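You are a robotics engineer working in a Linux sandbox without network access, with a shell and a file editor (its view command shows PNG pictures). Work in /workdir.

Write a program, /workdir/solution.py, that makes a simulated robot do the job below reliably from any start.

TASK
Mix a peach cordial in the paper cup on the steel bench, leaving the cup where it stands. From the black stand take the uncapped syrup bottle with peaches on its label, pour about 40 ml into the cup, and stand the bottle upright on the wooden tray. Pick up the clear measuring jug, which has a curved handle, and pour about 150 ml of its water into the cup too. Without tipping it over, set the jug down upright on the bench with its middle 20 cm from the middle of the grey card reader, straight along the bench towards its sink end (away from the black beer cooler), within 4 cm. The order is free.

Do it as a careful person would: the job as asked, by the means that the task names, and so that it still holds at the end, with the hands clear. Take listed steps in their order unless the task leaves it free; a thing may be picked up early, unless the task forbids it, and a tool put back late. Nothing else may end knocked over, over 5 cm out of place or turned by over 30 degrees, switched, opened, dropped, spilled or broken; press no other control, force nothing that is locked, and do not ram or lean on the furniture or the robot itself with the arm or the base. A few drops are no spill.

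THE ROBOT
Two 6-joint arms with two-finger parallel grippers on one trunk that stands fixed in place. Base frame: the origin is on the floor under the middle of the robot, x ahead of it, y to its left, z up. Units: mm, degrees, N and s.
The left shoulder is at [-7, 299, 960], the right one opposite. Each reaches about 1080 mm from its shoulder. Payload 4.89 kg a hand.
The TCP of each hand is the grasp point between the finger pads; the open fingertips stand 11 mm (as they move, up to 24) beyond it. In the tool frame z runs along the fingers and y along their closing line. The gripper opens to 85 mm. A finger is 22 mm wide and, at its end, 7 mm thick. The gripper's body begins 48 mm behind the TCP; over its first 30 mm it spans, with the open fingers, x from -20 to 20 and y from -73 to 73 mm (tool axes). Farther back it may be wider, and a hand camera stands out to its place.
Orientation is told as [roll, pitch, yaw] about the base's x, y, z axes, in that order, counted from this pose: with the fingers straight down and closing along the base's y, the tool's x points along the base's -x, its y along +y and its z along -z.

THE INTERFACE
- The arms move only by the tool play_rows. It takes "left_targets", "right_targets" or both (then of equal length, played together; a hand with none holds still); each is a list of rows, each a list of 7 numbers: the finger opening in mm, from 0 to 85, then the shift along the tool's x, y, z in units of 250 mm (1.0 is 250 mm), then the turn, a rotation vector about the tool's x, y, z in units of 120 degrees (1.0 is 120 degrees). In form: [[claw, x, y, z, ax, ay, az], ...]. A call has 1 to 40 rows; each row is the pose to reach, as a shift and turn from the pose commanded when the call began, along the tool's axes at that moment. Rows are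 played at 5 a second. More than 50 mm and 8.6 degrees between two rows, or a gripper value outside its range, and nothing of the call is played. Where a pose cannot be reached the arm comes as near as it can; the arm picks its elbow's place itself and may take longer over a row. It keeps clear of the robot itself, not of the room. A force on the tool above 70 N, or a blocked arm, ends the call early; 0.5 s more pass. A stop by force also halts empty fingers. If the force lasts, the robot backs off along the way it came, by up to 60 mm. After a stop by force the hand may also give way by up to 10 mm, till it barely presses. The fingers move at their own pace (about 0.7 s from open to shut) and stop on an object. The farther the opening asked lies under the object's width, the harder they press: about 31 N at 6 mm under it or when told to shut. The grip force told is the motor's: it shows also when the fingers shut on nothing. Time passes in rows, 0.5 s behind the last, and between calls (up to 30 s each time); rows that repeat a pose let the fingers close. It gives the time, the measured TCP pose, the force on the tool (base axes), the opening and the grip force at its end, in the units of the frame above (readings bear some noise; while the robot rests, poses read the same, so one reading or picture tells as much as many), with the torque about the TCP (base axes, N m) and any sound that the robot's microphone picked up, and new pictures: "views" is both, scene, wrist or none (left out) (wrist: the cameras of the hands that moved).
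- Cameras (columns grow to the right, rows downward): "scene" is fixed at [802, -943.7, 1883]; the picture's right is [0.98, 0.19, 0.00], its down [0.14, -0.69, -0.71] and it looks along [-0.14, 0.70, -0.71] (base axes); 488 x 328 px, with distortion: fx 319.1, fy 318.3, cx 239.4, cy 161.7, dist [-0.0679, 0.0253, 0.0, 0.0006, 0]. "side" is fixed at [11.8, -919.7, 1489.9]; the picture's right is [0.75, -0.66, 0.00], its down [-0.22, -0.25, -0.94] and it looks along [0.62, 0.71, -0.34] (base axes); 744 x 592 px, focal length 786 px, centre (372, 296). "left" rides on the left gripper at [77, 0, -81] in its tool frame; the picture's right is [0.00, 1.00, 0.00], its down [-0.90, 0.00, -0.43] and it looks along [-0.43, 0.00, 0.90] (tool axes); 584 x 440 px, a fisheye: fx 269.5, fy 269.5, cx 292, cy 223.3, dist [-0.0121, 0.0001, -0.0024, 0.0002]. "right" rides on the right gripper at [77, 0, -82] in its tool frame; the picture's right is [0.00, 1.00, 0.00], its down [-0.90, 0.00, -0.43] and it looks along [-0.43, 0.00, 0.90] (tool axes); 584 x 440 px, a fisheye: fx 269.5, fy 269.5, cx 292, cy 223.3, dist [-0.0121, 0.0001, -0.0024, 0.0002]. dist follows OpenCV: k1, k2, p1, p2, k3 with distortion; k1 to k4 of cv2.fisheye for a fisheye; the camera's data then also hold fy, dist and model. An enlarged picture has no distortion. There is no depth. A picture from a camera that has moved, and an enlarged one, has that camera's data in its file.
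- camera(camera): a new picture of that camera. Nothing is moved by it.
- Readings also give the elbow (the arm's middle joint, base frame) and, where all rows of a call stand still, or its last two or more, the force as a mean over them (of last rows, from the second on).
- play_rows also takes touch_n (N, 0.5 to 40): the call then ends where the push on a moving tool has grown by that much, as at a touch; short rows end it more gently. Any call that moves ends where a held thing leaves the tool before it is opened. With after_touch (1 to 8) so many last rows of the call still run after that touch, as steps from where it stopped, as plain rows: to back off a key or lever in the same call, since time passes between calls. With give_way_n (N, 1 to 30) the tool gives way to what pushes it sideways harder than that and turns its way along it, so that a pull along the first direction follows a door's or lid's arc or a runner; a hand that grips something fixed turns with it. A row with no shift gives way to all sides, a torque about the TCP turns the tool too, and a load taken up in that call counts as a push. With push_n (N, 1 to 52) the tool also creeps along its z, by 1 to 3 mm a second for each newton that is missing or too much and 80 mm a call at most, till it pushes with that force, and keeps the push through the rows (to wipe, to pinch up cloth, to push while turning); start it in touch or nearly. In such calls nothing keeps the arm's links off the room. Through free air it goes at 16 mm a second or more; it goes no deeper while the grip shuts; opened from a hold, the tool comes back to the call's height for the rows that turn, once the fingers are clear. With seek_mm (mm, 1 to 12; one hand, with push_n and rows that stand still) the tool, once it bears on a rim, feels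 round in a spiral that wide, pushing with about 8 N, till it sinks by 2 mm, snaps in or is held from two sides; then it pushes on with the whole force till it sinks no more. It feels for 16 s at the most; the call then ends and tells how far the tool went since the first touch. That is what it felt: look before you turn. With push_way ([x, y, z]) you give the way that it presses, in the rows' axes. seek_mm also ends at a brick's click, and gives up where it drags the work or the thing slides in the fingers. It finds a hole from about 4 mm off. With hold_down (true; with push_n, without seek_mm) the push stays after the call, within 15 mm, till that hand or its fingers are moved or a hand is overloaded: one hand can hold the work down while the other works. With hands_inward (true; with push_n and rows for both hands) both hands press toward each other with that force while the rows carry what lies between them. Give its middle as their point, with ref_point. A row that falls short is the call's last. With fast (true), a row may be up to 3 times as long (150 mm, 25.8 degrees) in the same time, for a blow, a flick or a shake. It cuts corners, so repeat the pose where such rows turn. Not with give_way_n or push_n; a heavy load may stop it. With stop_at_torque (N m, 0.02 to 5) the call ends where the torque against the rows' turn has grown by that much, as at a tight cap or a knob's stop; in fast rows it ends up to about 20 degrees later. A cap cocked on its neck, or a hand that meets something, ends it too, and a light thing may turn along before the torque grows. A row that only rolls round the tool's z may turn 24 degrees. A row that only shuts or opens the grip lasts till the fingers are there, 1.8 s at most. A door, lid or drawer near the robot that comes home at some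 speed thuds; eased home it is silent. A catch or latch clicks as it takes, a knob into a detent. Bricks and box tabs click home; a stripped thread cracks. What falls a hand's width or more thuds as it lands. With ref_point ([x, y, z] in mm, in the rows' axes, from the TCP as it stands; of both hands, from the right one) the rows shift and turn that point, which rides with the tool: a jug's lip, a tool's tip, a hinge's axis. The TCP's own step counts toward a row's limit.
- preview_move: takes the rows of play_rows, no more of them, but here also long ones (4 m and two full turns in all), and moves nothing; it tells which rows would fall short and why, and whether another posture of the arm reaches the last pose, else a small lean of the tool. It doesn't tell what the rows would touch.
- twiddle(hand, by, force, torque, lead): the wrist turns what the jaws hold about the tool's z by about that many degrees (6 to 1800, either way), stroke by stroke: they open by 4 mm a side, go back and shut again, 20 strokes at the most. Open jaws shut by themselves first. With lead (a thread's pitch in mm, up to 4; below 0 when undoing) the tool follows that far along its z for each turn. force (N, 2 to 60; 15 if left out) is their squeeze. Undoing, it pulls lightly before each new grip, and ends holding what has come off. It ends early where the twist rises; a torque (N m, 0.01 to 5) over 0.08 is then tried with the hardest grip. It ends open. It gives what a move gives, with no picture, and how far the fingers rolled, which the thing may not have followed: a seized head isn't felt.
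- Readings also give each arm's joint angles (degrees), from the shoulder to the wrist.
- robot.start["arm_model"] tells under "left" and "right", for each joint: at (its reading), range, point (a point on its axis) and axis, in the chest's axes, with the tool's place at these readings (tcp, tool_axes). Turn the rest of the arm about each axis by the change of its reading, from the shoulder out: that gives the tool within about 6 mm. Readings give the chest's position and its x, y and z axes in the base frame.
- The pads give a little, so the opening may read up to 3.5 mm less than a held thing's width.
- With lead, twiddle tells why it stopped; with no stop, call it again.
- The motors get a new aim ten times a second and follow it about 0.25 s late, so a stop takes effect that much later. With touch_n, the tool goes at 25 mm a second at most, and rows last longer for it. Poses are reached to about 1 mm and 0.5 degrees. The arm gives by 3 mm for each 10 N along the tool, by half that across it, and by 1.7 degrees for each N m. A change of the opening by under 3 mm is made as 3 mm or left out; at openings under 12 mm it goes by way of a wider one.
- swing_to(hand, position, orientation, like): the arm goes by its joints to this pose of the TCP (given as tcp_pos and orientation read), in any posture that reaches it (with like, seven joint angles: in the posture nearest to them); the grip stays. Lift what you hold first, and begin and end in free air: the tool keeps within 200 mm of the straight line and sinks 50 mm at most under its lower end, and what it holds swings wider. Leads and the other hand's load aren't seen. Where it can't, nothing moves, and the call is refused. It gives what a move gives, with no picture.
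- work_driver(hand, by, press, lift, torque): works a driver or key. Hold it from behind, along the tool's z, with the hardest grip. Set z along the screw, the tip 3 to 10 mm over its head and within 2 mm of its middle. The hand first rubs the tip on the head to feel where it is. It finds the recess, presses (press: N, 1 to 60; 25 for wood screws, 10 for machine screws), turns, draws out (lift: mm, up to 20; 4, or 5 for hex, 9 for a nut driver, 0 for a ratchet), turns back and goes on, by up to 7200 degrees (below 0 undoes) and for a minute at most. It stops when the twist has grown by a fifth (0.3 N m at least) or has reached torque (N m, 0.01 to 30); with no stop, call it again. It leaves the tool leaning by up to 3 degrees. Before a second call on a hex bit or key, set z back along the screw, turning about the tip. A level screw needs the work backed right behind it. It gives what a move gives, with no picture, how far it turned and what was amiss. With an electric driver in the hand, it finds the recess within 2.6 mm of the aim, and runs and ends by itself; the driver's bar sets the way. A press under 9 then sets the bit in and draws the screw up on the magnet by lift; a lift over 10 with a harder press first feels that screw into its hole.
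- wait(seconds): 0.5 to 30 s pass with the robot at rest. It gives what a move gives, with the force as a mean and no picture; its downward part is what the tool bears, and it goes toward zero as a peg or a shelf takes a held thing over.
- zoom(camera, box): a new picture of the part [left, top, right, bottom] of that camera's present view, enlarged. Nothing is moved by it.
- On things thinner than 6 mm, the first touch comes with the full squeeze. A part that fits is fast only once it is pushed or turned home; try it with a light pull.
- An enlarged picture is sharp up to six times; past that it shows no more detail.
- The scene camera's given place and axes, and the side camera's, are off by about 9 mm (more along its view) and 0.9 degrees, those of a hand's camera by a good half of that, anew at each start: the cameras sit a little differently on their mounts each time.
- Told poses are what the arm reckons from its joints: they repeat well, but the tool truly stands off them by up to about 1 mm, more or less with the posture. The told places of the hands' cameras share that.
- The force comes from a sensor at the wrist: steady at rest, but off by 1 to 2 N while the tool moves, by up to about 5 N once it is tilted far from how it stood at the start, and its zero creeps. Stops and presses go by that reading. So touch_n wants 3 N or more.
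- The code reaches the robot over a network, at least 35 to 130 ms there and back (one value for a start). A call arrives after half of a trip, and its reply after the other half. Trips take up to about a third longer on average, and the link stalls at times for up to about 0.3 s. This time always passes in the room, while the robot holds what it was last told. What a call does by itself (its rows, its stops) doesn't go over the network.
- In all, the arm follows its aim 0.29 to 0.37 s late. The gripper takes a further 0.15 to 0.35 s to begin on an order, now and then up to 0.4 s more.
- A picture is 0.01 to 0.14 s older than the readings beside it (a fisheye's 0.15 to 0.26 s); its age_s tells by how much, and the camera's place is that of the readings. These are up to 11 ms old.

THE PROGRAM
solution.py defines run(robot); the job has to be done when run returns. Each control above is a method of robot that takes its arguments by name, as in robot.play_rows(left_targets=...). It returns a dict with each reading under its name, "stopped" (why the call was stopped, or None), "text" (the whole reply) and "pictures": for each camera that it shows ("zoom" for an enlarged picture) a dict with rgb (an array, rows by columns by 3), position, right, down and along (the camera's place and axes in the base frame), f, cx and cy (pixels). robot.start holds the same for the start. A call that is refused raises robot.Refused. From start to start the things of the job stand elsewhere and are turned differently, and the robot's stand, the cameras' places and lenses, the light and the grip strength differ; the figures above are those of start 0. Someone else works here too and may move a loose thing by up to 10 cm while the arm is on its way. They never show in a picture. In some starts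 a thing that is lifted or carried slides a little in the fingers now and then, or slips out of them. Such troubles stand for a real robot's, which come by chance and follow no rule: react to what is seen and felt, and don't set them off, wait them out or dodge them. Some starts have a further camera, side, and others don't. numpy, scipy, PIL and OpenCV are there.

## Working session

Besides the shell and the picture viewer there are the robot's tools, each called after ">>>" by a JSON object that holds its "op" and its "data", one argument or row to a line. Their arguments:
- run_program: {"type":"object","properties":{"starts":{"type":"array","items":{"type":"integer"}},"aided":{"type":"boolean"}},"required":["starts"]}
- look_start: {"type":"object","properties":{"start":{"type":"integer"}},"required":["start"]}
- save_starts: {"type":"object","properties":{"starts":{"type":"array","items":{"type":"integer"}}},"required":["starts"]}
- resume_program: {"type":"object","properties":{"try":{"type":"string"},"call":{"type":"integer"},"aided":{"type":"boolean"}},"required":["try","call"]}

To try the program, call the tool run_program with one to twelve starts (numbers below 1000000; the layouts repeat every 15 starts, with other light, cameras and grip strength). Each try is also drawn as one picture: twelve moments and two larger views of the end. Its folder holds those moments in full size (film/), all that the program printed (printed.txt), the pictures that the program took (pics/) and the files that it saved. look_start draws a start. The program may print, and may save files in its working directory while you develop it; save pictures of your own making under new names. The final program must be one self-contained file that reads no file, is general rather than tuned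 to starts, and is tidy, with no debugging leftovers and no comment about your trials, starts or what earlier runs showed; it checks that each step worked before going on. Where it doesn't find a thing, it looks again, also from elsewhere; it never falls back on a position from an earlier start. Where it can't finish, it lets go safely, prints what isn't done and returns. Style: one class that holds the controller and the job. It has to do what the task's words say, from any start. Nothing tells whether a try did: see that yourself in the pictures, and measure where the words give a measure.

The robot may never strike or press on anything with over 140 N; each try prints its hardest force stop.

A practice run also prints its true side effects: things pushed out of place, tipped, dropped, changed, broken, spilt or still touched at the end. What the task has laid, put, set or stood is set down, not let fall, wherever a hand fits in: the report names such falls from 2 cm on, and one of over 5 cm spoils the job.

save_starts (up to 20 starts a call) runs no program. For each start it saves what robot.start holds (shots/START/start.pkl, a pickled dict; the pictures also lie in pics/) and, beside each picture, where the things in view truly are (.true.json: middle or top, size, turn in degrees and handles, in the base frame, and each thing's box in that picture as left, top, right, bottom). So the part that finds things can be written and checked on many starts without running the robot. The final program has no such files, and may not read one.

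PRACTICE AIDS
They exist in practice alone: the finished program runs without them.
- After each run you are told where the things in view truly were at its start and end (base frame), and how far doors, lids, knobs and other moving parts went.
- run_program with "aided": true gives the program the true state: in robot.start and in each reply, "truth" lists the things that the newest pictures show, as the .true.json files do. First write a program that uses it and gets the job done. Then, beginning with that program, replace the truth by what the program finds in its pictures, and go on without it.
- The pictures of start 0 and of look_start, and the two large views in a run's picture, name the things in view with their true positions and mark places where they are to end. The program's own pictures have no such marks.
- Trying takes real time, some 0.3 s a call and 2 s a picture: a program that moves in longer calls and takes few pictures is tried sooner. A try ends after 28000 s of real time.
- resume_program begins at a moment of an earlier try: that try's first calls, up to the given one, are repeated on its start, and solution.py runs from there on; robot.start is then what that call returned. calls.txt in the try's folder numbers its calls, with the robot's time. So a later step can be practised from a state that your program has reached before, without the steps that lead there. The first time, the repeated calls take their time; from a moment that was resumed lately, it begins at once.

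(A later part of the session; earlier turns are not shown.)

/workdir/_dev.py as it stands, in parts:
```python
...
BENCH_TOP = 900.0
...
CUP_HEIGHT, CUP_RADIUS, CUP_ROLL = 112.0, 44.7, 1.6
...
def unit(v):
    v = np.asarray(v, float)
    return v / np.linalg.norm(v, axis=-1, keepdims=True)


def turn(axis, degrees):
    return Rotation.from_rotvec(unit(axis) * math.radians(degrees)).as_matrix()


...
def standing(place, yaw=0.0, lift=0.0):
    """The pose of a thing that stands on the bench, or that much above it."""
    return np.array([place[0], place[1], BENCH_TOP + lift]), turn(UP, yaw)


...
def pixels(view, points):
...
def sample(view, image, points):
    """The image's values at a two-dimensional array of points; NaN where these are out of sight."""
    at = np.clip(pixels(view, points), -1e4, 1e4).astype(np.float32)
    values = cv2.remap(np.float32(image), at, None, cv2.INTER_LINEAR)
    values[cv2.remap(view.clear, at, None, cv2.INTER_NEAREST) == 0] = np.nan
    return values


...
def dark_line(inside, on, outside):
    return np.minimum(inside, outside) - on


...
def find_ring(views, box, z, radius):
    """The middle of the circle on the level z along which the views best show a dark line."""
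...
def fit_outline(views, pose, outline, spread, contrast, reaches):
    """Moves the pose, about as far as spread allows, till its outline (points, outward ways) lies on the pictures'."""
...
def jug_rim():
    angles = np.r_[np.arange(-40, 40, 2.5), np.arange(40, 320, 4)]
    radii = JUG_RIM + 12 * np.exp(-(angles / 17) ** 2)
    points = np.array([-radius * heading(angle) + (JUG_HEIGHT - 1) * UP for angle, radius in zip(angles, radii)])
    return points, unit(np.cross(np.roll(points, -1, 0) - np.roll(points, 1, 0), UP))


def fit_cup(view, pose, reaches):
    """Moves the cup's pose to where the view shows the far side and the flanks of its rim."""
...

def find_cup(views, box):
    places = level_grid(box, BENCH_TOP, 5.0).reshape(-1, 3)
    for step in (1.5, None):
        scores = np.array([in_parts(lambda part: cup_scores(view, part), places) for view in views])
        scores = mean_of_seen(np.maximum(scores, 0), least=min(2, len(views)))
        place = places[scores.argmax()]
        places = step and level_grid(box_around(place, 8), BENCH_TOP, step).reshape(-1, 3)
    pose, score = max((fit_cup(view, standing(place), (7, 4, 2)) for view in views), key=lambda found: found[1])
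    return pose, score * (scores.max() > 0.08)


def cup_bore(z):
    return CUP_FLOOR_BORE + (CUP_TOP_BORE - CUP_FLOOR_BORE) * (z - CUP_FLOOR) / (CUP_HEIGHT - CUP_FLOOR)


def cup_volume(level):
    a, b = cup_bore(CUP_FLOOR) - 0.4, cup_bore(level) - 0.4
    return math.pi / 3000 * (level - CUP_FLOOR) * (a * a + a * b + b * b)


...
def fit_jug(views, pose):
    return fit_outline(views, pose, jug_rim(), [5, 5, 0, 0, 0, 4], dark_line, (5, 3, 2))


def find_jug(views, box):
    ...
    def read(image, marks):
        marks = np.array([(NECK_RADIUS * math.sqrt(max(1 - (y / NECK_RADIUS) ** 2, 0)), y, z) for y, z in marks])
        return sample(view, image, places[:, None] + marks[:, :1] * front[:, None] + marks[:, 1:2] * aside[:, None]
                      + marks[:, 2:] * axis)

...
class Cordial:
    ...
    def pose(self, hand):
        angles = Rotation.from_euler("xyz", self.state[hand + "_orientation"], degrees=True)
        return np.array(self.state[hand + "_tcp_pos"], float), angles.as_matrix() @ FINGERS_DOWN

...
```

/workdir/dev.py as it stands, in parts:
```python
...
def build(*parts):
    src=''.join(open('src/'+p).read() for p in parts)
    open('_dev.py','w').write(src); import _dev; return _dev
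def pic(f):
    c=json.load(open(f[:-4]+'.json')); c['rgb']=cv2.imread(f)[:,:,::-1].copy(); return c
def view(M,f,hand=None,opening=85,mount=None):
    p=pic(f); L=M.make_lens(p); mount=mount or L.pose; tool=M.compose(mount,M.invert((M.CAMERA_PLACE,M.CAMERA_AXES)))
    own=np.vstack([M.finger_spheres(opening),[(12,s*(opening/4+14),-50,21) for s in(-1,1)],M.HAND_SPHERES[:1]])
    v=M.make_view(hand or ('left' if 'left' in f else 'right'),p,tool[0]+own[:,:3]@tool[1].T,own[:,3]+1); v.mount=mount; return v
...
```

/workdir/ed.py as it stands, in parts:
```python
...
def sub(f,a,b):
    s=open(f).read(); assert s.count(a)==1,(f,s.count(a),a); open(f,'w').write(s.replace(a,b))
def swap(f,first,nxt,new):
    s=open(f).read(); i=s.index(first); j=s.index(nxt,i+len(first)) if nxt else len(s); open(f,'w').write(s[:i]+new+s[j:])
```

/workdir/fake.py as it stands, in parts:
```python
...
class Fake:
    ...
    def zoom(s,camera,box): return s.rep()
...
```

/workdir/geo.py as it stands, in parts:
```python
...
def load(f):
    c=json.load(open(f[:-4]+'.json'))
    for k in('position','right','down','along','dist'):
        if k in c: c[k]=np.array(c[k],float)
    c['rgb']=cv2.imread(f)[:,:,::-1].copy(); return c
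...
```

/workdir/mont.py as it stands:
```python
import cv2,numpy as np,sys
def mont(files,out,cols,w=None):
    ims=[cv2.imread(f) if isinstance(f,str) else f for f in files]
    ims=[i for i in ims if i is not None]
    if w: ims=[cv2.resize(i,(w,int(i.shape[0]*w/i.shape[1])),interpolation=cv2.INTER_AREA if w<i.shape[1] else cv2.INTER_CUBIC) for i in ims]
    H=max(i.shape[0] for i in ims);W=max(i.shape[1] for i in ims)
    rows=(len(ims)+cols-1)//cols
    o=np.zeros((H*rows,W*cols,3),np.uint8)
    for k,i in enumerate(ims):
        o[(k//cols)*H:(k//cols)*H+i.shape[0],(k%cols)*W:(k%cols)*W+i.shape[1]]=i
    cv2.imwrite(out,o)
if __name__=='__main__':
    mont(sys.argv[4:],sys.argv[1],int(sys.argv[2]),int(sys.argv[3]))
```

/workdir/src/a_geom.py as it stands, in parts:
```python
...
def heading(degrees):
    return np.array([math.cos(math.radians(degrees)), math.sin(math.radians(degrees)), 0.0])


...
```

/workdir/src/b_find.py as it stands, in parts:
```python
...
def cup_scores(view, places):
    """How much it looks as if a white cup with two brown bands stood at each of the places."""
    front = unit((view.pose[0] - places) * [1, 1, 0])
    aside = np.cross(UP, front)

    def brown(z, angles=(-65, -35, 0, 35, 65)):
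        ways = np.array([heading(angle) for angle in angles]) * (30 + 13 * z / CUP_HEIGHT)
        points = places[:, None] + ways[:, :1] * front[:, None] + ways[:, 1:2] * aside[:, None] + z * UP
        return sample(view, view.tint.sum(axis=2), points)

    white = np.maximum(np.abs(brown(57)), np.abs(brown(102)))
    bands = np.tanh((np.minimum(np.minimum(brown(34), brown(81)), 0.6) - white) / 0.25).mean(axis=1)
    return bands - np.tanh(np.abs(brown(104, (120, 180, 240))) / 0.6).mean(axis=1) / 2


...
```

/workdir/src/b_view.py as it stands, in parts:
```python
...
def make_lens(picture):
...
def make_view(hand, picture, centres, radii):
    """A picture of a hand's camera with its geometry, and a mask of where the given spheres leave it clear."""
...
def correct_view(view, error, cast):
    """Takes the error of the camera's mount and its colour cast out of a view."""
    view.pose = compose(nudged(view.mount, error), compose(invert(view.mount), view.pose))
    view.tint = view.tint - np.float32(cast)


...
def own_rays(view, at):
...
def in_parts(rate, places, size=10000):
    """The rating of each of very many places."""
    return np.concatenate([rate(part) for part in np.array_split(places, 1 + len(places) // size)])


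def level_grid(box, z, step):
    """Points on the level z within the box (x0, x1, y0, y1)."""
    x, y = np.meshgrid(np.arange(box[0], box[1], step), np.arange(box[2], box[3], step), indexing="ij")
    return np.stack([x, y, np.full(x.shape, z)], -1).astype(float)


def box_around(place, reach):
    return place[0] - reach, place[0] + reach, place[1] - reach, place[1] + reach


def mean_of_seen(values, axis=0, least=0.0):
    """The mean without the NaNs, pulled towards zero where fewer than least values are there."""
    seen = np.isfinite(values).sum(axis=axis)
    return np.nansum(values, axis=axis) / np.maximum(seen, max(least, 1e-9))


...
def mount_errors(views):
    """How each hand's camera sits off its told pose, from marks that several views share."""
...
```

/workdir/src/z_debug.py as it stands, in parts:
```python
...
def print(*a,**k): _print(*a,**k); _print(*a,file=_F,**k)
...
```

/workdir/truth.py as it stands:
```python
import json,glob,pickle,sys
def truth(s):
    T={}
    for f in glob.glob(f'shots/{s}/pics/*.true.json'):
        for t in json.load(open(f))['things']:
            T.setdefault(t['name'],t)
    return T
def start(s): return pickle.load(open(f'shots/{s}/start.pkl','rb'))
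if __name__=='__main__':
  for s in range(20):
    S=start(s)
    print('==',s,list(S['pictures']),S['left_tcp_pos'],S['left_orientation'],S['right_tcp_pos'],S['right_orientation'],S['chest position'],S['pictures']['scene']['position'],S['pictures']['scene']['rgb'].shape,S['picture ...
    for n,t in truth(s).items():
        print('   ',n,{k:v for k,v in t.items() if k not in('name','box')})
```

```bash
cd /workdir && cat > t22.py <<'E'
# collects inspection pictures of the cup and the jug with their true poses
from dev import *
from truth import truth
M=build('a_geom.py','b_view.py','b_find.py')
out=[]
for d in sorted(glob.glob('runs/02[014]_*')):
    n=int(d.split('start')[1]); T=truth(n%15)
    fs=[f for f in sorted(glob.glob(d+'/pics/*_[lr]*.png')) if '/000_' not in f][:8]; V=[view(M,f) for f in fs]
    C={h:np.median(np.vstack([v.tint[v.clear>0] for v in V if v.hand==h]),0) for h in('left','right')}
    j=T['measuring jug']; jug=(np.array(j['centre'])-14.7*M.heading(j['yaw']),j['yaw']); cup=np.array(T['paper cup']['centre'])
    for f in sorted(glob.glob(d+'/pics/*zoom.png')):
        p=pic(f); L=M.make_lens(p); a=L.pose[1]@M.own_rays(L,L.size/2.); e=L.pose[0]
        def near(z,at,size):
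            far=(z-e[2])/a[2]; half=far/p['f']*p['rgb'].shape[1]/2
            return 0<far<750 and np.linalg.norm((e+a*far-at)[:2])<16 and size*0.9<half<size*1.35
        if near(965,cup,100): out.append(('cup',f,C['left'],cup,0))
        elif near(1040,jug[0],115): out.append(('jug',f,C['right'],*jug))
        elif n==35 and near(1040,np.array([469,167,0]),115): out.append(('jug',f,C['right'],np.array([469,167,900.]),-169))
        elif n==23 and near(1040,np.array([462,-260,0]),115): out.append(('jug',f,C['right'],np.array([462,-260,900.]),112))
pickle.dump(out,open('v/insp.pkl','wb'))
import collections; print(collections.Counter(o[0] for o in out))
E
OMP_NUM_THREADS=1 python t22.py
cat > t23.py <<'E'
from dev import *
M=build('a_geom.py','b_view.py','b_find.py')
def items(name):
    for n,f,C,p,yaw in pickle.load(open('v/insp.pkl','rb')):
        if n==name:
            v=M.make_view('left',pic(f),np.zeros((1,3))+[0,0,-9000],np.ones(1)); v.tint=v.tint-np.float32(C); yield f,v,p,yaw
if __name__=='__main__':
  R=[]
  for f,v,p,_ in items('cup'):
    G=M.level_grid(M.box_around(p,90),900,3.).reshape(-1,3); s=np.nan_to_num(M.cup_scores(v,G),nan=-1); d=np.linalg.norm((G-p)[:,:2],axis=1)
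    e=v.pose[0]-p; R.append((round(s[d<10].max(),2),round(s[d>20].max(),2),round(np.degrees(np.arctan2(np.hypot(*e[:2]),e[2]-9))),round(d[s.argmax()]),f[5:]))
  for r in sorted(R)[:25]: print(*r)
  print(len(R),np.percentile([r[0] for r in R],[10,50,90])*100)
E
OMP_NUM_THREADS=1 python t23.py
```

```text
Counter({'cup': 1143, 'jug': 93})
-0.25 0.11 28 11 024_start30/pics/148_zoom.png
-0.25 0.11 28 11 024_start30/pics/150_zoom.png
-0.25 0.12 28 11 024_start30/pics/152_zoom.png
-0.24 0.11 28 11 024_start30/pics/142_zoom.png
-0.24 0.12 28 11 024_start30/pics/154_zoom.png
-0.23 0.12 28 11 024_start30/pics/146_zoom.png
-0.22 0.13 28 11 024_start30/pics/137_zoom.png
-0.21 0.13 28 11 024_start30/pics/140_zoom.png
-0.21 0.15 28 11 024_start30/pics/127_zoom.png
-0.21 0.16 28 11 024_start30/pics/168_zoom.png
-0.2 0.14 28 11 024_start30/pics/144_zoom.png
-0.2 0.15 28 11 024_start30/pics/120_zoom.png
-0.19 0.15 28 11 024_start30/pics/129_zoom.png
-0.18 0.13 28 11 024_start30/pics/135_zoom.png
-0.18 0.14 28 11 024_start30/pics/133_zoom.png
-0.17 0.13 28 11 024_start30/pics/131_zoom.png
-0.17 0.15 28 11 024_start30/pics/124_zoom.png
-0.17 0.16 28 26 024_start30/pics/163_zoom.png
-0.13 0.21 28 26 024_start30/pics/160_zoom.png
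-0.13 0.23 28 39 024_start30/pics/158_zoom.png
-0.12 0.11 34 13 024_start30/pics/111_zoom.png
-0.11 0.26 28 39 024_start30/pics/156_zoom.png
-0.05 0.09 28 11 024_start30/pics/165_zoom.png
-0.03 0.12 28 32 021_start26/pics/150_zoom.png
-0.02 0.14 28 37 021_start16/pics/119_zoom.png
1143 [12. 36. 62.]
```

```bash
cd /workdir && cat > t24.py <<'E'
from t23 import *
import math
def cs2(view, places):
    front = M.unit((view.pose[0] - places) * [1, 1, 0]); aside = np.cross(M.UP, front); im=view.tint.sum(axis=2)
    def brown(z, angles=(-55, -30, 0, 30, 55)):
        ways = np.array([M.heading(angle) for angle in angles]) * (30 + 13 * z / M.CUP_HEIGHT)
        points = places[:, None] + ways[:, :1] * front[:, None] + ways[:, 1:2] * aside[:, None] + z * M.UP
        return M.sample(view, im, points)
    white = np.maximum(np.maximum(brown(57), brown(102)),-0.3)
    bands = np.tanh((np.minimum(np.minimum(brown(34), brown(81)), 0.6) - white) / 0.25).mean(axis=1)
    return bands - np.tanh(np.maximum(brown(104, (120, 180, 240)),0) / 0.6).mean(axis=1) / 2
R=[]; last=None
for f,v,p,_ in items('cup'):
    key=(f[:16],tuple(v.pose[0].round(-1)))
    if key==last: continue
    last=key
    G=M.level_grid(M.box_around(p,90),900,3.).reshape(-1,3); d=np.linalg.norm((G-p)[:,:2],axis=1); r=[]
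    for fn in (M.cup_scores,cs2):
        s=np.nan_to_num(fn(v,G),nan=-1); r+=[round(s[d<14].max(),2),round(s[d>24].max(),2)]
    e=v.pose[0]-p; R.append((*r,round(np.degrees(np.arctan2(np.hypot(*e[:2]),e[2]-9))),f[5:]))
for r in sorted(R)[:16]: print(*r)
print()
for r in sorted(R,key=lambda r:r[2]-r[3])[:12]: print(*r)
A=np.array([r[:4] for r in R]); print(len(R),np.percentile(A,[0,10,50,90,100],axis=0)*100)
E
OMP_NUM_THREADS=1 python t24.py
```

```text
0.02 0.11 0.48 0.27 28 024_start16/pics/117_zoom.png
0.02 0.14 0.46 0.25 28 021_start16/pics/119_zoom.png
0.08 0.06 0.81 0.21 32 020_start2/pics/223_zoom.png
0.1 0.05 0.37 0.18 28 021_start38/pics/129_zoom.png
0.1 0.05 0.63 0.21 28 024_start35/pics/112_zoom.png
0.11 -0.04 0.81 0.19 32 024_start35/pics/224_zoom.png
0.11 0.13 0.55 0.25 28 021_start26/pics/120_zoom.png
0.13 0.08 0.87 0.19 28 021_start20/pics/113_zoom.png
0.14 0.08 0.56 0.23 28 024_start26/pics/121_zoom.png
0.14 0.11 0.46 0.21 28 024_start28/pics/142_zoom.png
0.16 0.16 0.26 0.26 28 024_start30/pics/163_zoom.png
0.17 0.09 0.28 0.15 28 024_start30/pics/165_zoom.png
0.17 0.1 0.77 0.2 28 024_start22/pics/123_zoom.png
0.17 0.13 0.5 0.16 28 024_start25/pics/124_zoom.png
0.17 0.15 0.7 0.21 28 020_start9/pics/130_zoom.png
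0.17 0.23 0.27 0.29 28 024_start30/pics/158_zoom.png

0.17 0.23 0.27 0.29 28 024_start30/pics/158_zoom.png
0.16 0.16 0.26 0.26 28 024_start30/pics/163_zoom.png
0.19 0.07 0.25 0.18 28 024_start34/pics/125_zoom.png
0.21 0.09 0.25 0.17 28 020_start13/pics/140_zoom.png
0.19 0.1 0.27 0.17 28 021_start34/pics/124_zoom.png
0.18 0.12 0.28 0.17 28 024_start30/pics/154_zoom.png
0.18 0.12 0.28 0.16 28 024_start30/pics/152_zoom.png
0.18 0.11 0.28 0.15 28 024_start30/pics/150_zoom.png
0.17 0.09 0.28 0.15 28 024_start30/pics/165_zoom.png
0.19 0.12 0.27 0.14 28 024_start30/pics/146_zoom.png
0.22 0.15 0.29 0.14 28 024_start30/pics/124_zoom.png
0.18 0.21 0.34 0.19 28 024_start30/pics/160_zoom.png
143 [[ 2.  -7.  25.   0. ]
 [17.  -1.  36.2 14. ]
 [42.  11.  84.  19. ]
 [65.  18.  96.  25. ]
 [76.  30.  98.  37. ]]
```

```bash
cd /workdir && cat ed.py; python - <<'E'
import pickle
m=pickle.load(open('/workdir/v/mounts.pkl','rb')); print(type(m),len(m),list(m)[:3]); k=list(m)[0]; print(m[k])
E
```

```text
A='src/a_geom.py'; V='src/b_view.py'; F='src/b_find.py'; C='src/c_motion.py'; L='src/d_look.py'; J='src/e_job.py'; Z='src/z_debug.py'
def sub(f,a,b):
    s=open(f).read(); assert s.count(a)==1,(f,s.count(a),a); open(f,'w').write(s.replace(a,b))
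def swap(f,first,nxt,new):
    s=open(f).read(); i=s.index(first); j=s.index(nxt,i+len(first)) if nxt else len(s); open(f,'w').write(s[:i]+new+s[j:])
<class 'dict'> 20 ['020_start10', '020_start13', '020_start2']
[{'left': array([ 3.81394675e+00, -3.78122523e-01, -2.90338750e+00, -4.30050900e-01,
        6.39548692e-04, -8.57587032e-02]), 'right': array([-0.50004594,  3.28800889, -0.62103537,  0.14656486, -0.36893199,
        0.05771623])}, {'left': array([ 3.81079409e+00, -3.67135748e-01, -2.93867537e+00, -4.30610481e-01,
        6.55826389e-04, -8.48637177e-02]), 'right': array([-0.49083887,  3.31423903, -0.65010965,  0.14709979, -0.36981409,
        0.05747536])}]
```

```bash
cd /workdir && python - <<'E'
from ed import *
sub(F,'''    def brown(z, angles=(-65, -35, 0, 35, 65)):''','''    def brown(z, angles=(-55, -30, 0, 30, 55)):''')
sub(F,'''    white = np.maximum(np.abs(brown(57)), np.abs(brown(102)))''','''    white = np.maximum(np.maximum(brown(57), brown(102)), -0.3)''')
sub(F,'''np.tanh(np.abs(brown(104, (120, 180, 240))) / 0.6)''','''np.tanh(np.maximum(brown(104, (120, 180, 240)), 0) / 0.6)''')
E
cat > t25.py <<'E'
from dev import *
from truth import truth
M=build('a_geom.py','b_view.py','b_find.py')
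MO=pickle.load(open('v/mounts.pkl','rb'))
def survey(run):
    fs=[f for f in sorted(glob.glob(f'runs/{run}/pics/*_[lr]*.png')) if '/000_' not in f][:8]; V=[view(M,f) for f in fs]
    if run not in MO: MO[run]=[M.mount_errors(V)]; pickle.dump(MO,open('v/mounts.pkl','wb'))
    C={h:np.median(np.vstack([v.tint[v.clear>0] for v in V if v.hand==h]),0) for h in('left','right')}
    for v in V: M.correct_view(v,MO[run][-1][v.hand],C[v.hand])
    T=truth(int(run.split('start')[1])%15); b=T['steel work bench']['top']; x,y=b[0]-360,b[1]+750
    return V,T,(x+30,x+660,y-950,y-30)
RUNS=[d[5:] for d in sorted(glob.glob('runs/02[014]_*'))]
if __name__=='__main__':
  for run in RUNS:
    V,T,box=survey(run); G=M.level_grid(box,900,5.).reshape(-1,3); p=np.array(T['paper cup']['centre']); d=np.linalg.norm((G-p)[:,:2],axis=1)
    s=np.array([M.in_parts(lambda part: M.cup_scores(v,part),G) for v in V]); s=M.mean_of_seen(np.maximum(s,0),least=2)
    print(run[4:],'%.2f/%.2f'%(s[d<12].max(),s[d>25].max()),end='; ',flush=True)
E
OMP_NUM_THREADS=1 timeout 550 python t25.py
```

```text
start10 0.20/0.20; start13 0.54/0.28; start2 0.58/0.08; start4 0.86/0.08; start6 0.40/0.16; start7 0.42/0.15; start8 0.32/0.05; start9 0.59/0.25; start15 0.85/0.07; start16 0.84/0.08; start17 0.47/0.06; start18 0.52/0.04; start20 0.63/0.21; start21 0.47/0.18; start26 0.63/0.06; start27 0.88/0.08; start29 0.18/0.02; start34 0.82/0.08; start38 0.25/0.08; start4 0.87/0.08; start16 0.82/0.09; start19 0.90/0.09; start22 0.29/0.08; start23 0.22/0.05; start24 0.62/0.26; start25 0.20/0.19; start26 0.65/0.07; start28 0.64/0.34; start30 0.86/0.07; start32 0.46/0.07; start34 0.81/0.07; start35 0.61/0.20; 
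```

```bash
cd /workdir && cat > t26.py <<'E'
from t25 import *
def mk(angles,lo,absw,absf):
    def cs(view, places):
        front = M.unit((view.pose[0] - places) * [1, 1, 0]); aside = np.cross(M.UP, front); im=view.tint.sum(axis=2)
        def brown(z, angles=angles):
            ways = np.array([M.heading(angle) for angle in angles]) * (30 + 13 * z / M.CUP_HEIGHT)
            points = places[:, None] + ways[:, :1] * front[:, None] + ways[:, 1:2] * aside[:, None] + z * M.UP
            return M.sample(view, im, points)
        w=lambda z,*a: np.maximum(brown(z,*a),-absw-brown(z,*a))
        white = np.maximum(np.maximum(w(57), w(102)),lo)
        bands = np.tanh((np.minimum(np.minimum(brown(34), brown(81)), 0.6) - white) / 0.25).mean(axis=1)
        return bands - np.tanh(np.maximum(w(104, (120, 180, 240)),0) / 0.6).mean(axis=1) * absf
    return cs
F=[mk((-65,-35,0,35,65),-9,0,.5),mk((-55,-30,0,30,55),0,9,.5),mk((-55,-30,0,30,55),0,0.4,.5),mk((-55,-30,0,30,55),0,0.4,1.),mk((-55,-30,0,30,55),-.1,0.4,1.)]
R=[]
for run in RUNS:
    V,T,box=survey(run); G=M.level_grid(box,900,5.).reshape(-1,3); p=np.array(T['paper cup']['centre']); d=np.linalg.norm((G-p)[:,:2],axis=1); o=[]
    for fn in F:
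        s=np.array([M.in_parts(lambda part: fn(v,part),G) for v in V]); s=M.mean_of_seen(np.maximum(s,0),least=2)
        o+=[s[d<12].max(),s[d>25].max()]
    R.append(o)
R=np.array(R); print(np.percentile(R,[0,10,50,90,100],axis=0)*100); print((R[:,::2]/R[:,1::2]).min(0))
from t23 import items
R=[]; last=None
for f,v,p,_ in items('cup'):
    key=(f[:16],tuple(v.pose[0].round(-1))); e=v.pose[0]-p
    if key==last or np.degrees(np.arctan2(np.hypot(*e[:2]),e[2]-9))<29.5: continue
    last=key
    G=M.level_grid(M.box_around(p,90),900,3.).reshape(-1,3); d=np.linalg.norm((G-p)[:,:2],axis=1); r=[]
    for fn in F:
        s=np.nan_to_num(fn(v,G),nan=-1); r+=[s[d<14].max(),s[d>24].max()]
    R.append(r)
R=np.array(R); print(len(R)); print(np.percentile(R,[0,10,50,90,100],axis=0)*100)
E
OMP_NUM_THREADS=1 timeout 570 python t26.py
```

```text
[[ 6.4  0.3 16.9  1.5 16.9  1.5 16.9  1.4 17.7  2.3]
 [10.8  1.1 20.2  3.7 20.2  3.7 20.2  3.2 22.5  3.4]
 [33.4  3.4 56.6  7.  56.6  7.  56.6  6.6 59.8  7.5]
 [58.3 17.2 83.  24.6 83.  24.6 82.9 24.4 86.  24.4]
 [68.5 22.1 87.2 33.8 87.2 33.8 87.2 33.8 88.8 33.8]]
[0.8 1.  1.  1.  1. ]
103
[[ 8.4 -7.5 57.6 -1.2 57.6 -1.2 56.1 -5.3 62.4 -3.8]
 [29.  -3.4 75.9  7.6 75.9  7.6 74.6  5.4 76.9 10.9]
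 [49.3 10.4 87.3 16.7 87.3 16.7 85.9 15.4 88.7 17.8]
 [66.2 18.6 94.1 21.6 94.1 21.6 93.8 20.8 96.2 23.3]
 [76.1 30.  96.4 27.3 96.4 27.3 96.4 27.3 97.5 34.6]]
```

```bash
cd /workdir && python - <<'E'
from ed import *
sub(F,'''np.maximum(brown(57), brown(102)), -0.3)''','''np.maximum(brown(57), brown(102)), -0.1)''')
swap(F,'def find_cup(','def cup_bore','''def find_cup(views, box):
    """Of the few places where the views best show the cup's bands, the one where they also show its rim."""
    def banded(places):
        scores = np.array([in_parts(lambda part: cup_scores(view, part), places) for view in views])
        return mean_of_seen(np.maximum(scores, 0), least=min(2, len(views)))

    places = level_grid(box, BENCH_TOP, 5.0).reshape(-1, 3)
    scores, found = banded(places), [(None, 0.0)]
    while len(found) < 5 and scores.max() > 0.12:
        nearby = level_grid(box_around(places[scores.argmax()], 8), BENCH_TOP, 1.5).reshape(-1, 3)
        bands = banded(nearby)
        place = nearby[bands.argmax()]
        pose, score = max((fit_cup(view, standing(place), (7, 4, 2)) for view in views), key=lambda fit: fit[1])
        found.append((pose, score * min(0.4 + 1.5 * bands.max(), 1)))
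        scores[np.linalg.norm(places - place, axis=1) < CUP_RADIUS] = 0
    return max(found, key=lambda fit: fit[1])


''')
E
cat > t27.py <<'E'
from t25 import *
fc=M.fit_cup; L=[]
def g(v,p,r):
    o=fc(v,p,r); L.append((tuple(p[0][:2].round()),o[1])); return o
M.fit_cup=g
for run in RUNS:
    V,T,box=survey(run); p=np.array(T['paper cup']['centre']); L.clear()
    P,s=M.find_cup(V,box); D={}
    for k,x in L: D[k]=max(D.get(k,0),x)
    print(run[4:],(P[0]-p)[:2],'%.2f'%s,[(round(np.linalg.norm(k-p[:2])),round(x*100)) for k,x in D.items()],flush=True)
from t23 import items
R=[]; last=None
for f,v,p,_ in items('cup'):
    key=(f[:16],tuple(v.pose[0].round(-1))); e=v.pose[0]-p
    if key==last or np.degrees(np.arctan2(np.hypot(*e[:2]),e[2]-9))<29.5: continue
    last=key
    P,s=M.find_cup([v],M.box_around(p,15)); Q,t=M.find_cup([v],M.box_around(p+[50,20,0],15)); R.append((np.linalg.norm((P[0]-p)[:2]),s*100,t*100))
print(np.percentile(R,[0,10,50,90,100],axis=0))
E
OMP_NUM_THREADS=1 timeout 570 python t27.py
```

```text
start10 [2.4 0. ] 0.58 [(744, 43), (1, 80), (742, 59)]
start13 [0.8 6.9] 0.68 [(4, 68), (855, 51), (850, 47)]
start2 [ 1.5 -0.1] 0.87 [(3, 87)]
start4 [ 2.1 -2.4] 0.76 [(2, 76)]
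start6 [0.7 0.7] 0.84 [(2, 84), (938, 49)]
start7 [-0.9 -0.9] 0.85 [(3, 85)]
start8 [ 0.8 -1.3] 0.76 [(1, 81)]
start9 [1.1 2.1] 0.86 [(2, 86), (858, 49)]
start15 [2.  2.3] 0.90 [(1, 90)]
start16 [1.1 0.6] 0.76 [(2, 76)]
start17 [2.  0.4] 0.81 [(2, 81)]
start18 [1.4 1.9] 0.73 [(3, 73)]
start20 [4.5 0.9] 0.71 [(0, 71), (855, 48), (858, 35)]
start21 [1.4 1.8] 0.77 [(2, 77), (935, 52)]
start26 [-0.9 -2.5] 0.86 [(3, 86)]
start27 [ 2.9 -0.1] 0.78 [(2, 78)]
start29 [-0.5  2.3] 0.61 [(3, 87)]
start34 [ 2.9 -0.6] 0.76 [(1, 76)]
start38 [ 1.3 -0.4] 0.68 [(1, 82)]
start4 [ 2.5 -2.6] 0.78 [(2, 78)]
start16 [ 2.1 -1.3] 0.76 [(2, 76)]
start19 [2.9 0.6] 0.78 [(2, 78)]
start22 [1.4 0.5] 0.82 [(2, 84)]
start23 [0.6 1.3] 0.83 [(3, 100)]
start24 [ 0.4 -1.7] 0.81 [(5, 81), (862, 56)]
start25 [2.1 0.4] 0.56 [(2, 78), (738, 48), (738, 43)]
start26 [-0.1  1.1] 0.86 [(3, 86)]
start28 [2.1 1.2] 0.75 [(3, 75), (856, 39), (882, 44)]
start30 [ 1.6 -0. ] 0.78 [(1, 78)]
start32 [1.7 2. ] 0.80 [(2, 80)]
start34 [ 3.1 -0.4] 0.76 [(1, 76)]
start35 [-1.1 -0.9] 0.66 [(4, 66), (848, 63), (854, 47)]
[[  0.4  57.    0. ]
 [  2.9  64.6   0. ]
 [  5.7  84.8   0. ]
 [ 10.1 100.    0. ]
 [ 14.2 100.   32.4]]
```

```bash
cd /workdir && cat > t28.py <<'E'
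from t23 import *
ims=[]
I=list(items('jug'))
for f,v,p,yaw in I[::8]:
    P,s=M.find_jug([v],M.box_around(p,15)); P,s=M.fit_jug([v],M.standing(P[0],yaw))
    G=M.level_grid((-90,120,-70,70),134,0.5)
    im=np.dstack([np.nan_to_num(M.sample(v,v.rgb[...,k],P[0]+G@P[1].T)) for k in range(3)]).astype(np.uint8)[...,::-1].copy()
    for x in (60,80,100):
        for y in (-10,10): cv2.circle(im,(int((y+70)*2),int((x+90)*2)),1,(0,0,255),-1)
    ims.append(im)
from mont import mont; mont(ims,'v/m.png',6)
E
OMP_NUM_THREADS=1 python t28.py
```

```text
(no output)
```

View /workdir/v/m.png

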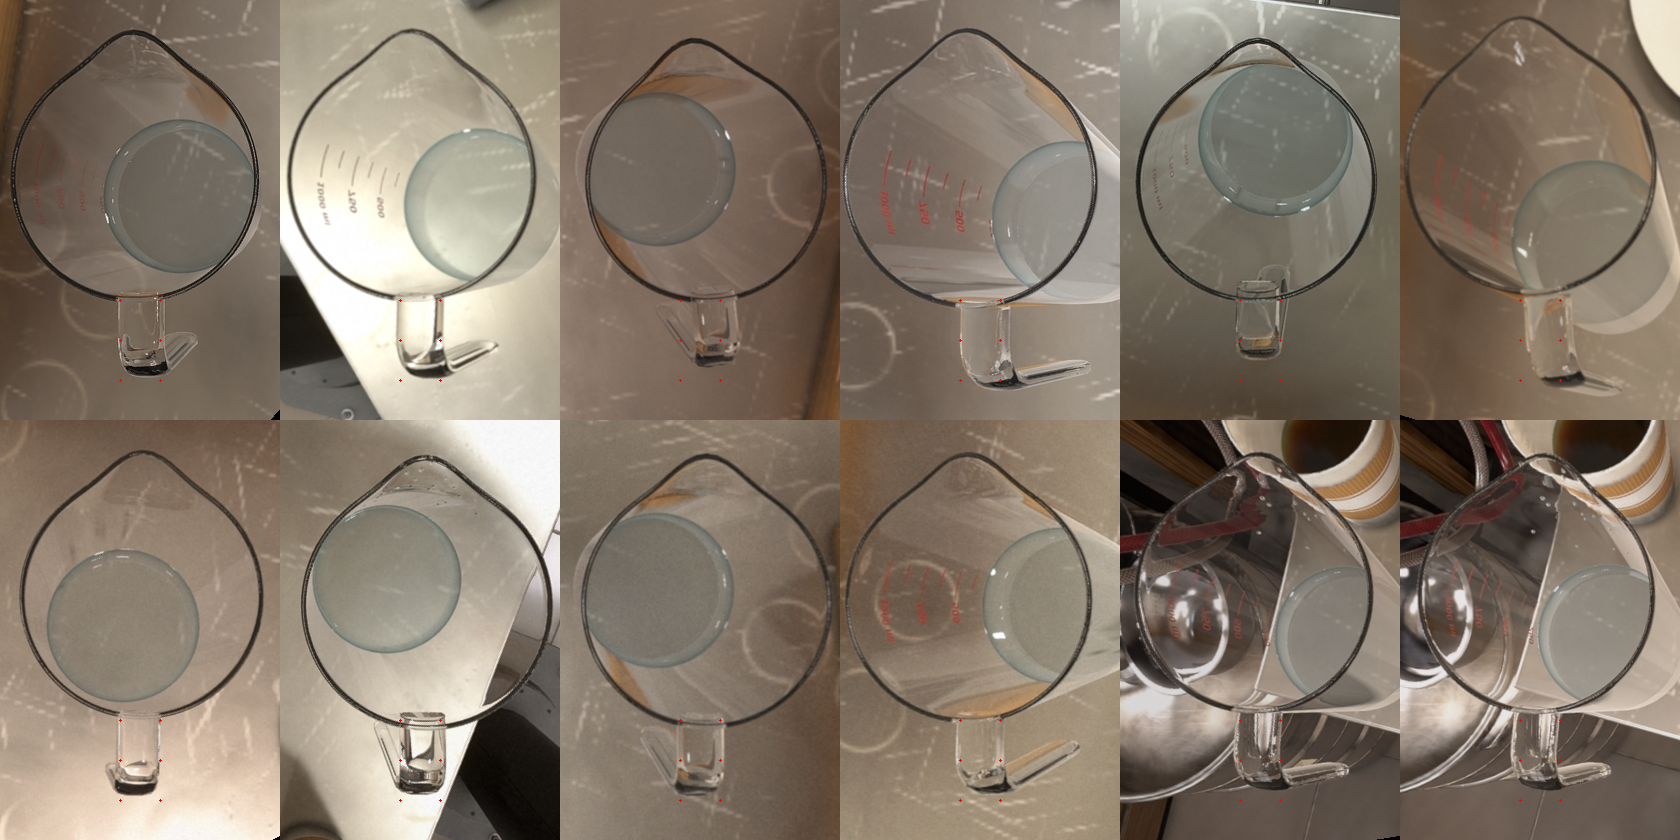

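```bash
cd /workdir && cat > t29.py <<'E'
from t23 import *
import t25,math
from scipy import ndimage
M=t25.M
def grain_of(view):
    light = cv2.GaussianBlur(view.light, (0, 0), 0.9)
    slope = (cv2.Sobel(light, -1, 1, 0) + 1j * cv2.Sobel(light, -1, 0, 1)) / 8
    grain = slope ** 2 / (np.abs(slope) ** 2 + 0.012 ** 2)
    return cv2.GaussianBlur(np.dstack([grain.real, grain.imag]), (0, 0), 1.3)
def along(view,g,on):
    t = M.unit(np.gradient(M.pixels(view, on), axis=1)) @ [1, 1j]
    return -(M.sample(view, g, on) @ [1, -1j] * t ** 2).real
yaws=np.arange(0,360,2); T=np.array([M.turn(M.UP,y).T for y in yaws])
pts,ways=M.jug_rim(); sp=np.hypot(pts[:,0],pts[:,1])>M.JUG_RIM+3
circle=np.array([-58.5*M.heading(a)+144*M.UP for a in np.arange(-14,14.1,2)])
edges=[np.array([(x,y,136.) for x in range(63,88,2)]) for y in(-10.5,10.5)]
def feats(V,mid):
    o=M.standing(mid)[0]; G=[grain_of(v) for v in V]
    def dark(p,w,out,lo): return M.mean_of_seen(np.maximum(np.hstack([np.tanh(M.dark_line(*(M.sample(v,v.light,(p+k*w)@T+o) for k in(-out,0,out)))/0.12) for v in V]),lo),1,len(p))
    def al(p): return M.mean_of_seen(np.hstack([along(v,g,p@T+o) for v,g in zip(V,G)]),1,len(p))
    cw=M.unit(circle*[1,1,0])
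    return np.array([ndimage.uniform_filter1d(x,3,mode='wrap') for x in [dark(pts[sp],ways[sp],3.5,-1),dark(pts[sp],ways[sp],3.5,-.2),dark(circle,cw,3.5,-.2),al(pts[sp]),al(circle),(al(edges[0])+al(edges[1]))/2]])
D=[]
for f,v,p,yaw in items('jug'):
    mid=M.find_ring([v],M.box_around(p,15),1044,58.5); D.append((f[5:],yaw,feats([v],mid)))
S=[]
for run in t25.RUNS:
    V,Tr,box=t25.survey(run); j=Tr['measuring jug']; mid=M.find_ring(V,box,1044,58.5)
    if np.linalg.norm((mid-np.array(j['centre'])+14.7*M.heading(j['yaw']))[:2])>6: print('off',run)
    S.append((run,j['yaw'],feats(V,mid)))
pickle.dump((D,S),open('v/yaw.pkl','wb'))
E
OMP_NUM_THREADS=1 timeout 570 python t29.py
cat > t30.py <<'E'
import pickle,numpy as np
np.set_printoptions(precision=2,suppress=True,linewidth=200)
D,S=pickle.load(open('v/yaw.pkl','rb')); yaws=np.arange(0,360,2)
for w in [(1,0,0,0,0,0),(0,1,0,0,0,0),(0,1,-1,0,0,0),(0,0,0,1,0,0),(0,0,0,1,-1,0),(0,0,0,0,0,1),(0,0,0,1,-.5,1),(0,1,-.5,1,-.5,1),(0,1,0,1,-.5,1),(0,1,-.5,0,0,1),(0,1,0,0,0,1),(0,1,0,1,0,1)]:
    o=[]
    for X in (D,S):
        r=[]
        for f,yaw,F in X:
            s=np.array(w)@F/sum(x for x in w if x>0); d=np.abs((yaws-yaw+180)%360-180); r.append((s[d<9].max(),s[d>25].max(),d[s.argmax()]))
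        r=np.array(r); m=r[:,0]-r[:,1]; o.append(f'bad {(r[:,2]>8).sum()} margin {np.percentile(m,[0,5,50])} true {np.percentile(r[:,0],[0,5,50])} false {r[:,1].max():.2f}')
    print(w,*o,sep='\n     ')
E
python t30.py
```

```text
(1, 0, 0, 0, 0, 0)
     bad 23 margin [-0.71 -0.4   0.24] true [-0.4  -0.27  0.15] false 0.47
     bad 2 margin [-0.07 -0.01  0.65] true [-0.22 -0.14  0.43] false -0.08
(0, 1, 0, 0, 0, 0)
     bad 20 margin [-0.6  -0.22  0.26] true [0.01 0.04 0.39] false 0.60
     bad 0 margin [0.08 0.12 0.58] true [0.02 0.08 0.53] false 0.03
(0, 1, -1, 0, 0, 0)
     bad 25 margin [-0.68 -0.27  0.26] true [-0.14  0.05  0.45] false 0.54
     bad 0 margin [0.03 0.12 0.83] true [0.16 0.21 0.61] false 0.18
(0, 0, 0, 1, 0, 0)
     bad 25 margin [-0.81 -0.26  0.31] true [-0.14  0.1   0.62] false 0.87
     bad 0 margin [0.05 0.09 0.31] true [0.43 0.45 0.63] false 0.49
(0, 0, 0, 1, -1, 0)
     bad 25 margin [-1.16 -0.61  0.64] true [-0.36 -0.28  0.49] false 0.80
     bad 0 margin [0.33 0.34 0.59] true [0.13 0.23 0.53] false 0.19
(0, 0, 0, 0, 0, 1)
     bad 20 margin [-0.41 -0.21  0.2 ] true [0.02 0.23 0.36] false 0.68
     bad 3 margin [-0.09 -0.04  0.21] true [0.09 0.11 0.3 ] false 0.26
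(0, 0, 0, 1, -0.5, 1)
     bad 13 margin [-0.7  -0.11  0.43] true [-0.07  0.12  0.42] false 0.63
     bad 0 margin [0.27 0.28 0.41] true [0.25 0.32 0.43] false 0.16
(0, 1, -0.5, 1, -0.5, 1)
     bad 16 margin [-0.68 -0.09  0.35] true [-0.07  0.09  0.36] false 0.61
     bad 0 margin [0.26 0.28 0.53] true [0.32 0.33 0.47] false 0.08
(0, 1, 0, 1, -0.5, 1)
     bad 15 margin [-0.67 -0.07  0.33] true [-0.04  0.08  0.35] false 0.62
     bad 0 margin [0.27 0.27 0.47] true [0.3  0.31 0.45] false 0.06
(0, 1, -0.5, 0, 0, 1)
     bad 15 margin [-0.53 -0.03  0.23] true [-0.03  0.14  0.3 ] false 0.50
     bad 0 margin [0.2  0.22 0.51] true [0.19 0.27 0.4 ] false 0.05
(0, 1, 0, 0, 0, 1)
     bad 19 margin [-0.5  -0.06  0.22] true [0.01 0.14 0.3 ] false 0.52
     bad 0 margin [0.2  0.21 0.39] true [0.17 0.24 0.38] false 0.08
(0, 1, 0, 1, 0, 1)
     bad 12 margin [-0.61 -0.06  0.27] true [0.03 0.14 0.37] false 0.64
     bad 0 margin [0.18 0.2  0.4 ] true [0.28 0.3  0.45] false 0.14
```

```bash
cd /workdir && cat > t30b.py <<'E'
import pickle,numpy as np
np.set_printoptions(precision=2,suppress=True,linewidth=200)
D,S=pickle.load(open('v/yaw.pkl','rb')); yaws=np.arange(0,360,2); w=np.array((0,1,-.5,1,-.5,1))/3
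for f,yaw,F in D:
    s=w@F; d=np.abs((yaws-yaw+180)%360-180); i=np.where(d<9,s,-9).argmax()
    if s[i]-s[d>25].max()<0.15: print(f,yaw,yaws[s.argmax()],F[:,i],F[:,s.argmax()])
E
python t30b.py
```

```text
021_start18/pics/039_zoom.png 87.0 98 [ 0.28  0.38  0.03  0.41  0.24 -0.02] [ 0.2   0.33 -0.09  0.47  0.19 -0.09]
021_start18/pics/218_zoom.png 87.0 82 [ 0.22  0.36 -0.1   0.34  0.01  0.2 ] [ 0.22  0.36 -0.1   0.34  0.01  0.2 ]
021_start26/pics/039_zoom.png 5.0 2 [0.27 0.39 0.05 0.32 0.27 0.27] [0.27 0.39 0.05 0.32 0.27 0.27]
021_start26/pics/213_zoom.png 5.0 350 [0.03 0.2  0.37 0.37 0.57 0.36] [-0.02  0.29  0.31  0.44  0.13  0.12]
021_start27/pics/216_zoom.png 7.0 4 [-0.53  0.   -0.1   0.2   0.35  0.14] [-0.53  0.   -0.1   0.2   0.35  0.14]
021_start29/pics/039_zoom.png 173.0 162 [ 0.03  0.25 -0.05  0.29 -0.02  0.13] [ 0.12  0.3  -0.02  0.43  0.11  0.13]
021_start29/pics/228_zoom.png 173.0 162 [-0.18  0.08 -0.11  0.36 -0.21  0.01] [ 0.1   0.25 -0.1   0.36 -0.27  0.03]
024_start24/pics/274_zoom.png -82.0 262 [-0.09  0.16  0.05  0.45  0.18  0.09] [ 0.05  0.25 -0.05  0.42  0.23  0.14]
024_start26/pics/039_zoom.png 5.0 4 [0.16 0.36 0.24 0.31 0.37 0.29] [0.16 0.36 0.24 0.31 0.37 0.29]
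024_start26/pics/227_zoom.png 5.0 350 [0.11 0.28 0.39 0.37 0.57 0.36] [-0.04  0.28  0.29  0.44  0.13  0.12]
024_start28/pics/263_zoom.png -89.0 298 [-0.25  0.01  0.15  0.06  0.42  0.02] [0.47 0.6  0.07 0.87 0.07 0.43]
024_start35/pics/037_zoom.png -83.0 292 [-0.21 -0.06  0.06  0.01  0.29  0.36] [ 0.    0.09 -0.01  0.1   0.2   0.12]
024_start35/pics/208_zoom.png -83.0 282 [-0.09  0.13  0.01  0.22  0.25  0.26] [-0.09  0.13  0.01  0.22  0.25  0.26]
024_start35/pics/326_zoom.png -169 182 [ 0.21  0.38  0.08  0.23 -0.06  0.09] [-0.04  0.22  0.11  0.24 -0.01  0.31]
024_start35/pics/328_zoom.png -169 182 [ 0.19  0.37 -0.03  0.19 -0.05  0.1 ] [-0.05  0.22  0.    0.22 -0.01  0.29]
024_start35/pics/331_zoom.png -169 194 [-0.27  0.09  0.01  0.11  0.19  0.36] [-0.27  0.09  0.01  0.11  0.19  0.36]
024_start35/pics/335_zoom.png -169 306 [-0.35  0.08 -0.06  0.    0.22  0.47] [ 0.17  0.35 -0.06  0.26  0.17  0.21]
024_start35/pics/362_zoom.png -169 304 [-0.62 -0.08  0.04 -0.21  0.23  0.42] [-0.43  0.04 -0.1   0.43  0.26  0.21]
024_start35/pics/365_zoom.png -169 304 [-0.57 -0.1  -0.03 -0.18  0.29  0.42] [-0.52 -0.04 -0.02  0.51  0.32  0.23]
024_start35/pics/369_zoom.png -169 188 [-0.14  0.14  0.01  0.49 -0.21 -0.08] [-0.14  0.14  0.01  0.49 -0.21 -0.08]
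024_start35/pics/371_zoom.png -169 188 [-0.11  0.18  0.01  0.51 -0.21 -0.09] [-0.11  0.18  0.01  0.51 -0.21 -0.09]
024_start35/pics/374_zoom.png -169 338 [-0.46  0.02 -0.02  0.05  0.24  0.36] [-0.3   0.02 -0.2  -0.24 -0.39  0.49]
024_start35/pics/376_zoom.png -169 338 [-0.41  0.05 -0.11  0.04  0.25  0.35] [-0.3   0.   -0.2  -0.25 -0.4   0.48]
024_start35/pics/379_zoom.png -169 192 [-0.37 -0.03 -0.15  0.21  0.51  0.4 ] [-0.37 -0.03 -0.15  0.21  0.51  0.4 ]
024_start35/pics/382_zoom.png -169 192 [-0.33  0.01 -0.16  0.24  0.5   0.4 ] [-0.33  0.01 -0.16  0.24  0.5   0.4 ]
024_start35/pics/385_zoom.png -169 312 [-0.45  0.08 -0.03  0.09  0.42  0.36] [ 0.14  0.34  0.25  0.27 -0.02  0.28]
```

```bash
cd /workdir && cat > t23.py <<'E'
from dev import *
import t25
M=t25.M
def items(name):
    for n,f,C,p,yaw in pickle.load(open('v/insp.pkl','rb')):
        if n==name and '024_start28/pics/263' not in f:
            v=M.make_view('left',pic(f),np.zeros((1,3))+[0,0,-9000],np.ones(1)); v.mount=(v.pose[0],v.pose[1]@M.turn([-1,0,0],6))
            M.correct_view(v,t25.MO[f.split('/')[1]][-1]['left' if name=='cup' else 'right'],C); yield f,v,p,yaw
E
python - <<'E'
s=open('/workdir/t29.py').read()
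s=s.replace("def feats(V,mid):\n    o=M.standing(mid)[0];","cw_=np.array([M.heading(a) for a in range(0,360,4)])\ndef feats(V,mid):\n    o=M.fit_outline(V,M.standing(mid),(cw_*58.5+144*M.UP,cw_),[5,5,0,0,0,0],M.dark_line,(3,2))[0][0];")
open('/workdir/t29.py','w').write(s)
E
OMP_NUM_THREADS=1 timeout 570 python t29.py; python t30.py; python t30b.py
```

```text
(1, 0, 0, 0, 0, 0)
     bad 13 margin [-0.4  -0.26  0.94] true [-0.35 -0.27  0.81] false 0.33
     bad 2 margin [-0.08 -0.01  0.62] true [-0.21 -0.14  0.39] false -0.08
(0, 1, 0, 0, 0, 0)
     bad 9 margin [-0.25 -0.12  0.7 ] true [0.04 0.18 0.83] false 0.49
     bad 0 margin [0.08 0.13 0.56] true [0.02 0.08 0.5 ] false 0.02
(0, 1, -1, 0, 0, 0)
     bad 12 margin [-0.35 -0.12  1.03] true [0.07 0.22 0.79] false 0.52
     bad 0 margin [0.01 0.09 0.78] true [0.16 0.21 0.59] false 0.18
(0, 0, 0, 1, 0, 0)
     bad 1 margin [-0.01  0.13  0.47] true [0.43 0.57 0.79] false 0.59
     bad 0 margin [0.06 0.09 0.33] true [0.42 0.45 0.63] false 0.49
(0, 0, 0, 1, -1, 0)
     bad 0 margin [0.32 0.54 0.97] true [-0.05  0.12  0.74] false -0.03
     bad 0 margin [0.33 0.34 0.58] true [0.13 0.23 0.53] false 0.17
(0, 0, 0, 0, 0, 1)
     bad 16 margin [-0.18 -0.05  0.2 ] true [0.18 0.26 0.37] false 0.65
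     bad 3 margin [-0.09 -0.03  0.22] true [0.1  0.12 0.3 ] false 0.27
(0, 0, 0, 1, -0.5, 1)
     bad 0 margin [0.35 0.35 0.55] true [0.31 0.37 0.54] false 0.21
     bad 0 margin [0.26 0.28 0.41] true [0.25 0.32 0.44] false 0.16
(0, 1, -0.5, 1, -0.5, 1)
     bad 0 margin [0.22 0.27 0.71] true [0.28 0.29 0.63] false 0.16
     bad 0 margin [0.26 0.28 0.53] true [0.32 0.34 0.46] false 0.08
(0, 1, 0, 1, -0.5, 1)
     bad 0 margin [0.22 0.26 0.64] true [0.25 0.28 0.62] false 0.17
     bad 0 margin [0.27 0.27 0.48] true [0.3  0.32 0.45] false 0.05
(0, 1, -0.5, 0, 0, 1)
     bad 2 margin [-0.07  0.1   0.64] true [0.1  0.22 0.59] false 0.21
     bad 0 margin [0.21 0.25 0.51] true [0.23 0.29 0.4 ] false 0.07
(0, 1, 0, 0, 0, 1)
     bad 3 margin [-0.05  0.07  0.52] true [0.1  0.18 0.59] false 0.28
     bad 0 margin [0.21 0.24 0.39] true [0.21 0.25 0.37] false 0.08
(0, 1, 0, 1, 0, 1)
     bad 0 margin [0.15 0.19 0.56] true [0.23 0.3  0.66] false 0.31
     bad 0 margin [0.19 0.2  0.4 ] true [0.29 0.32 0.45] false 0.14
```

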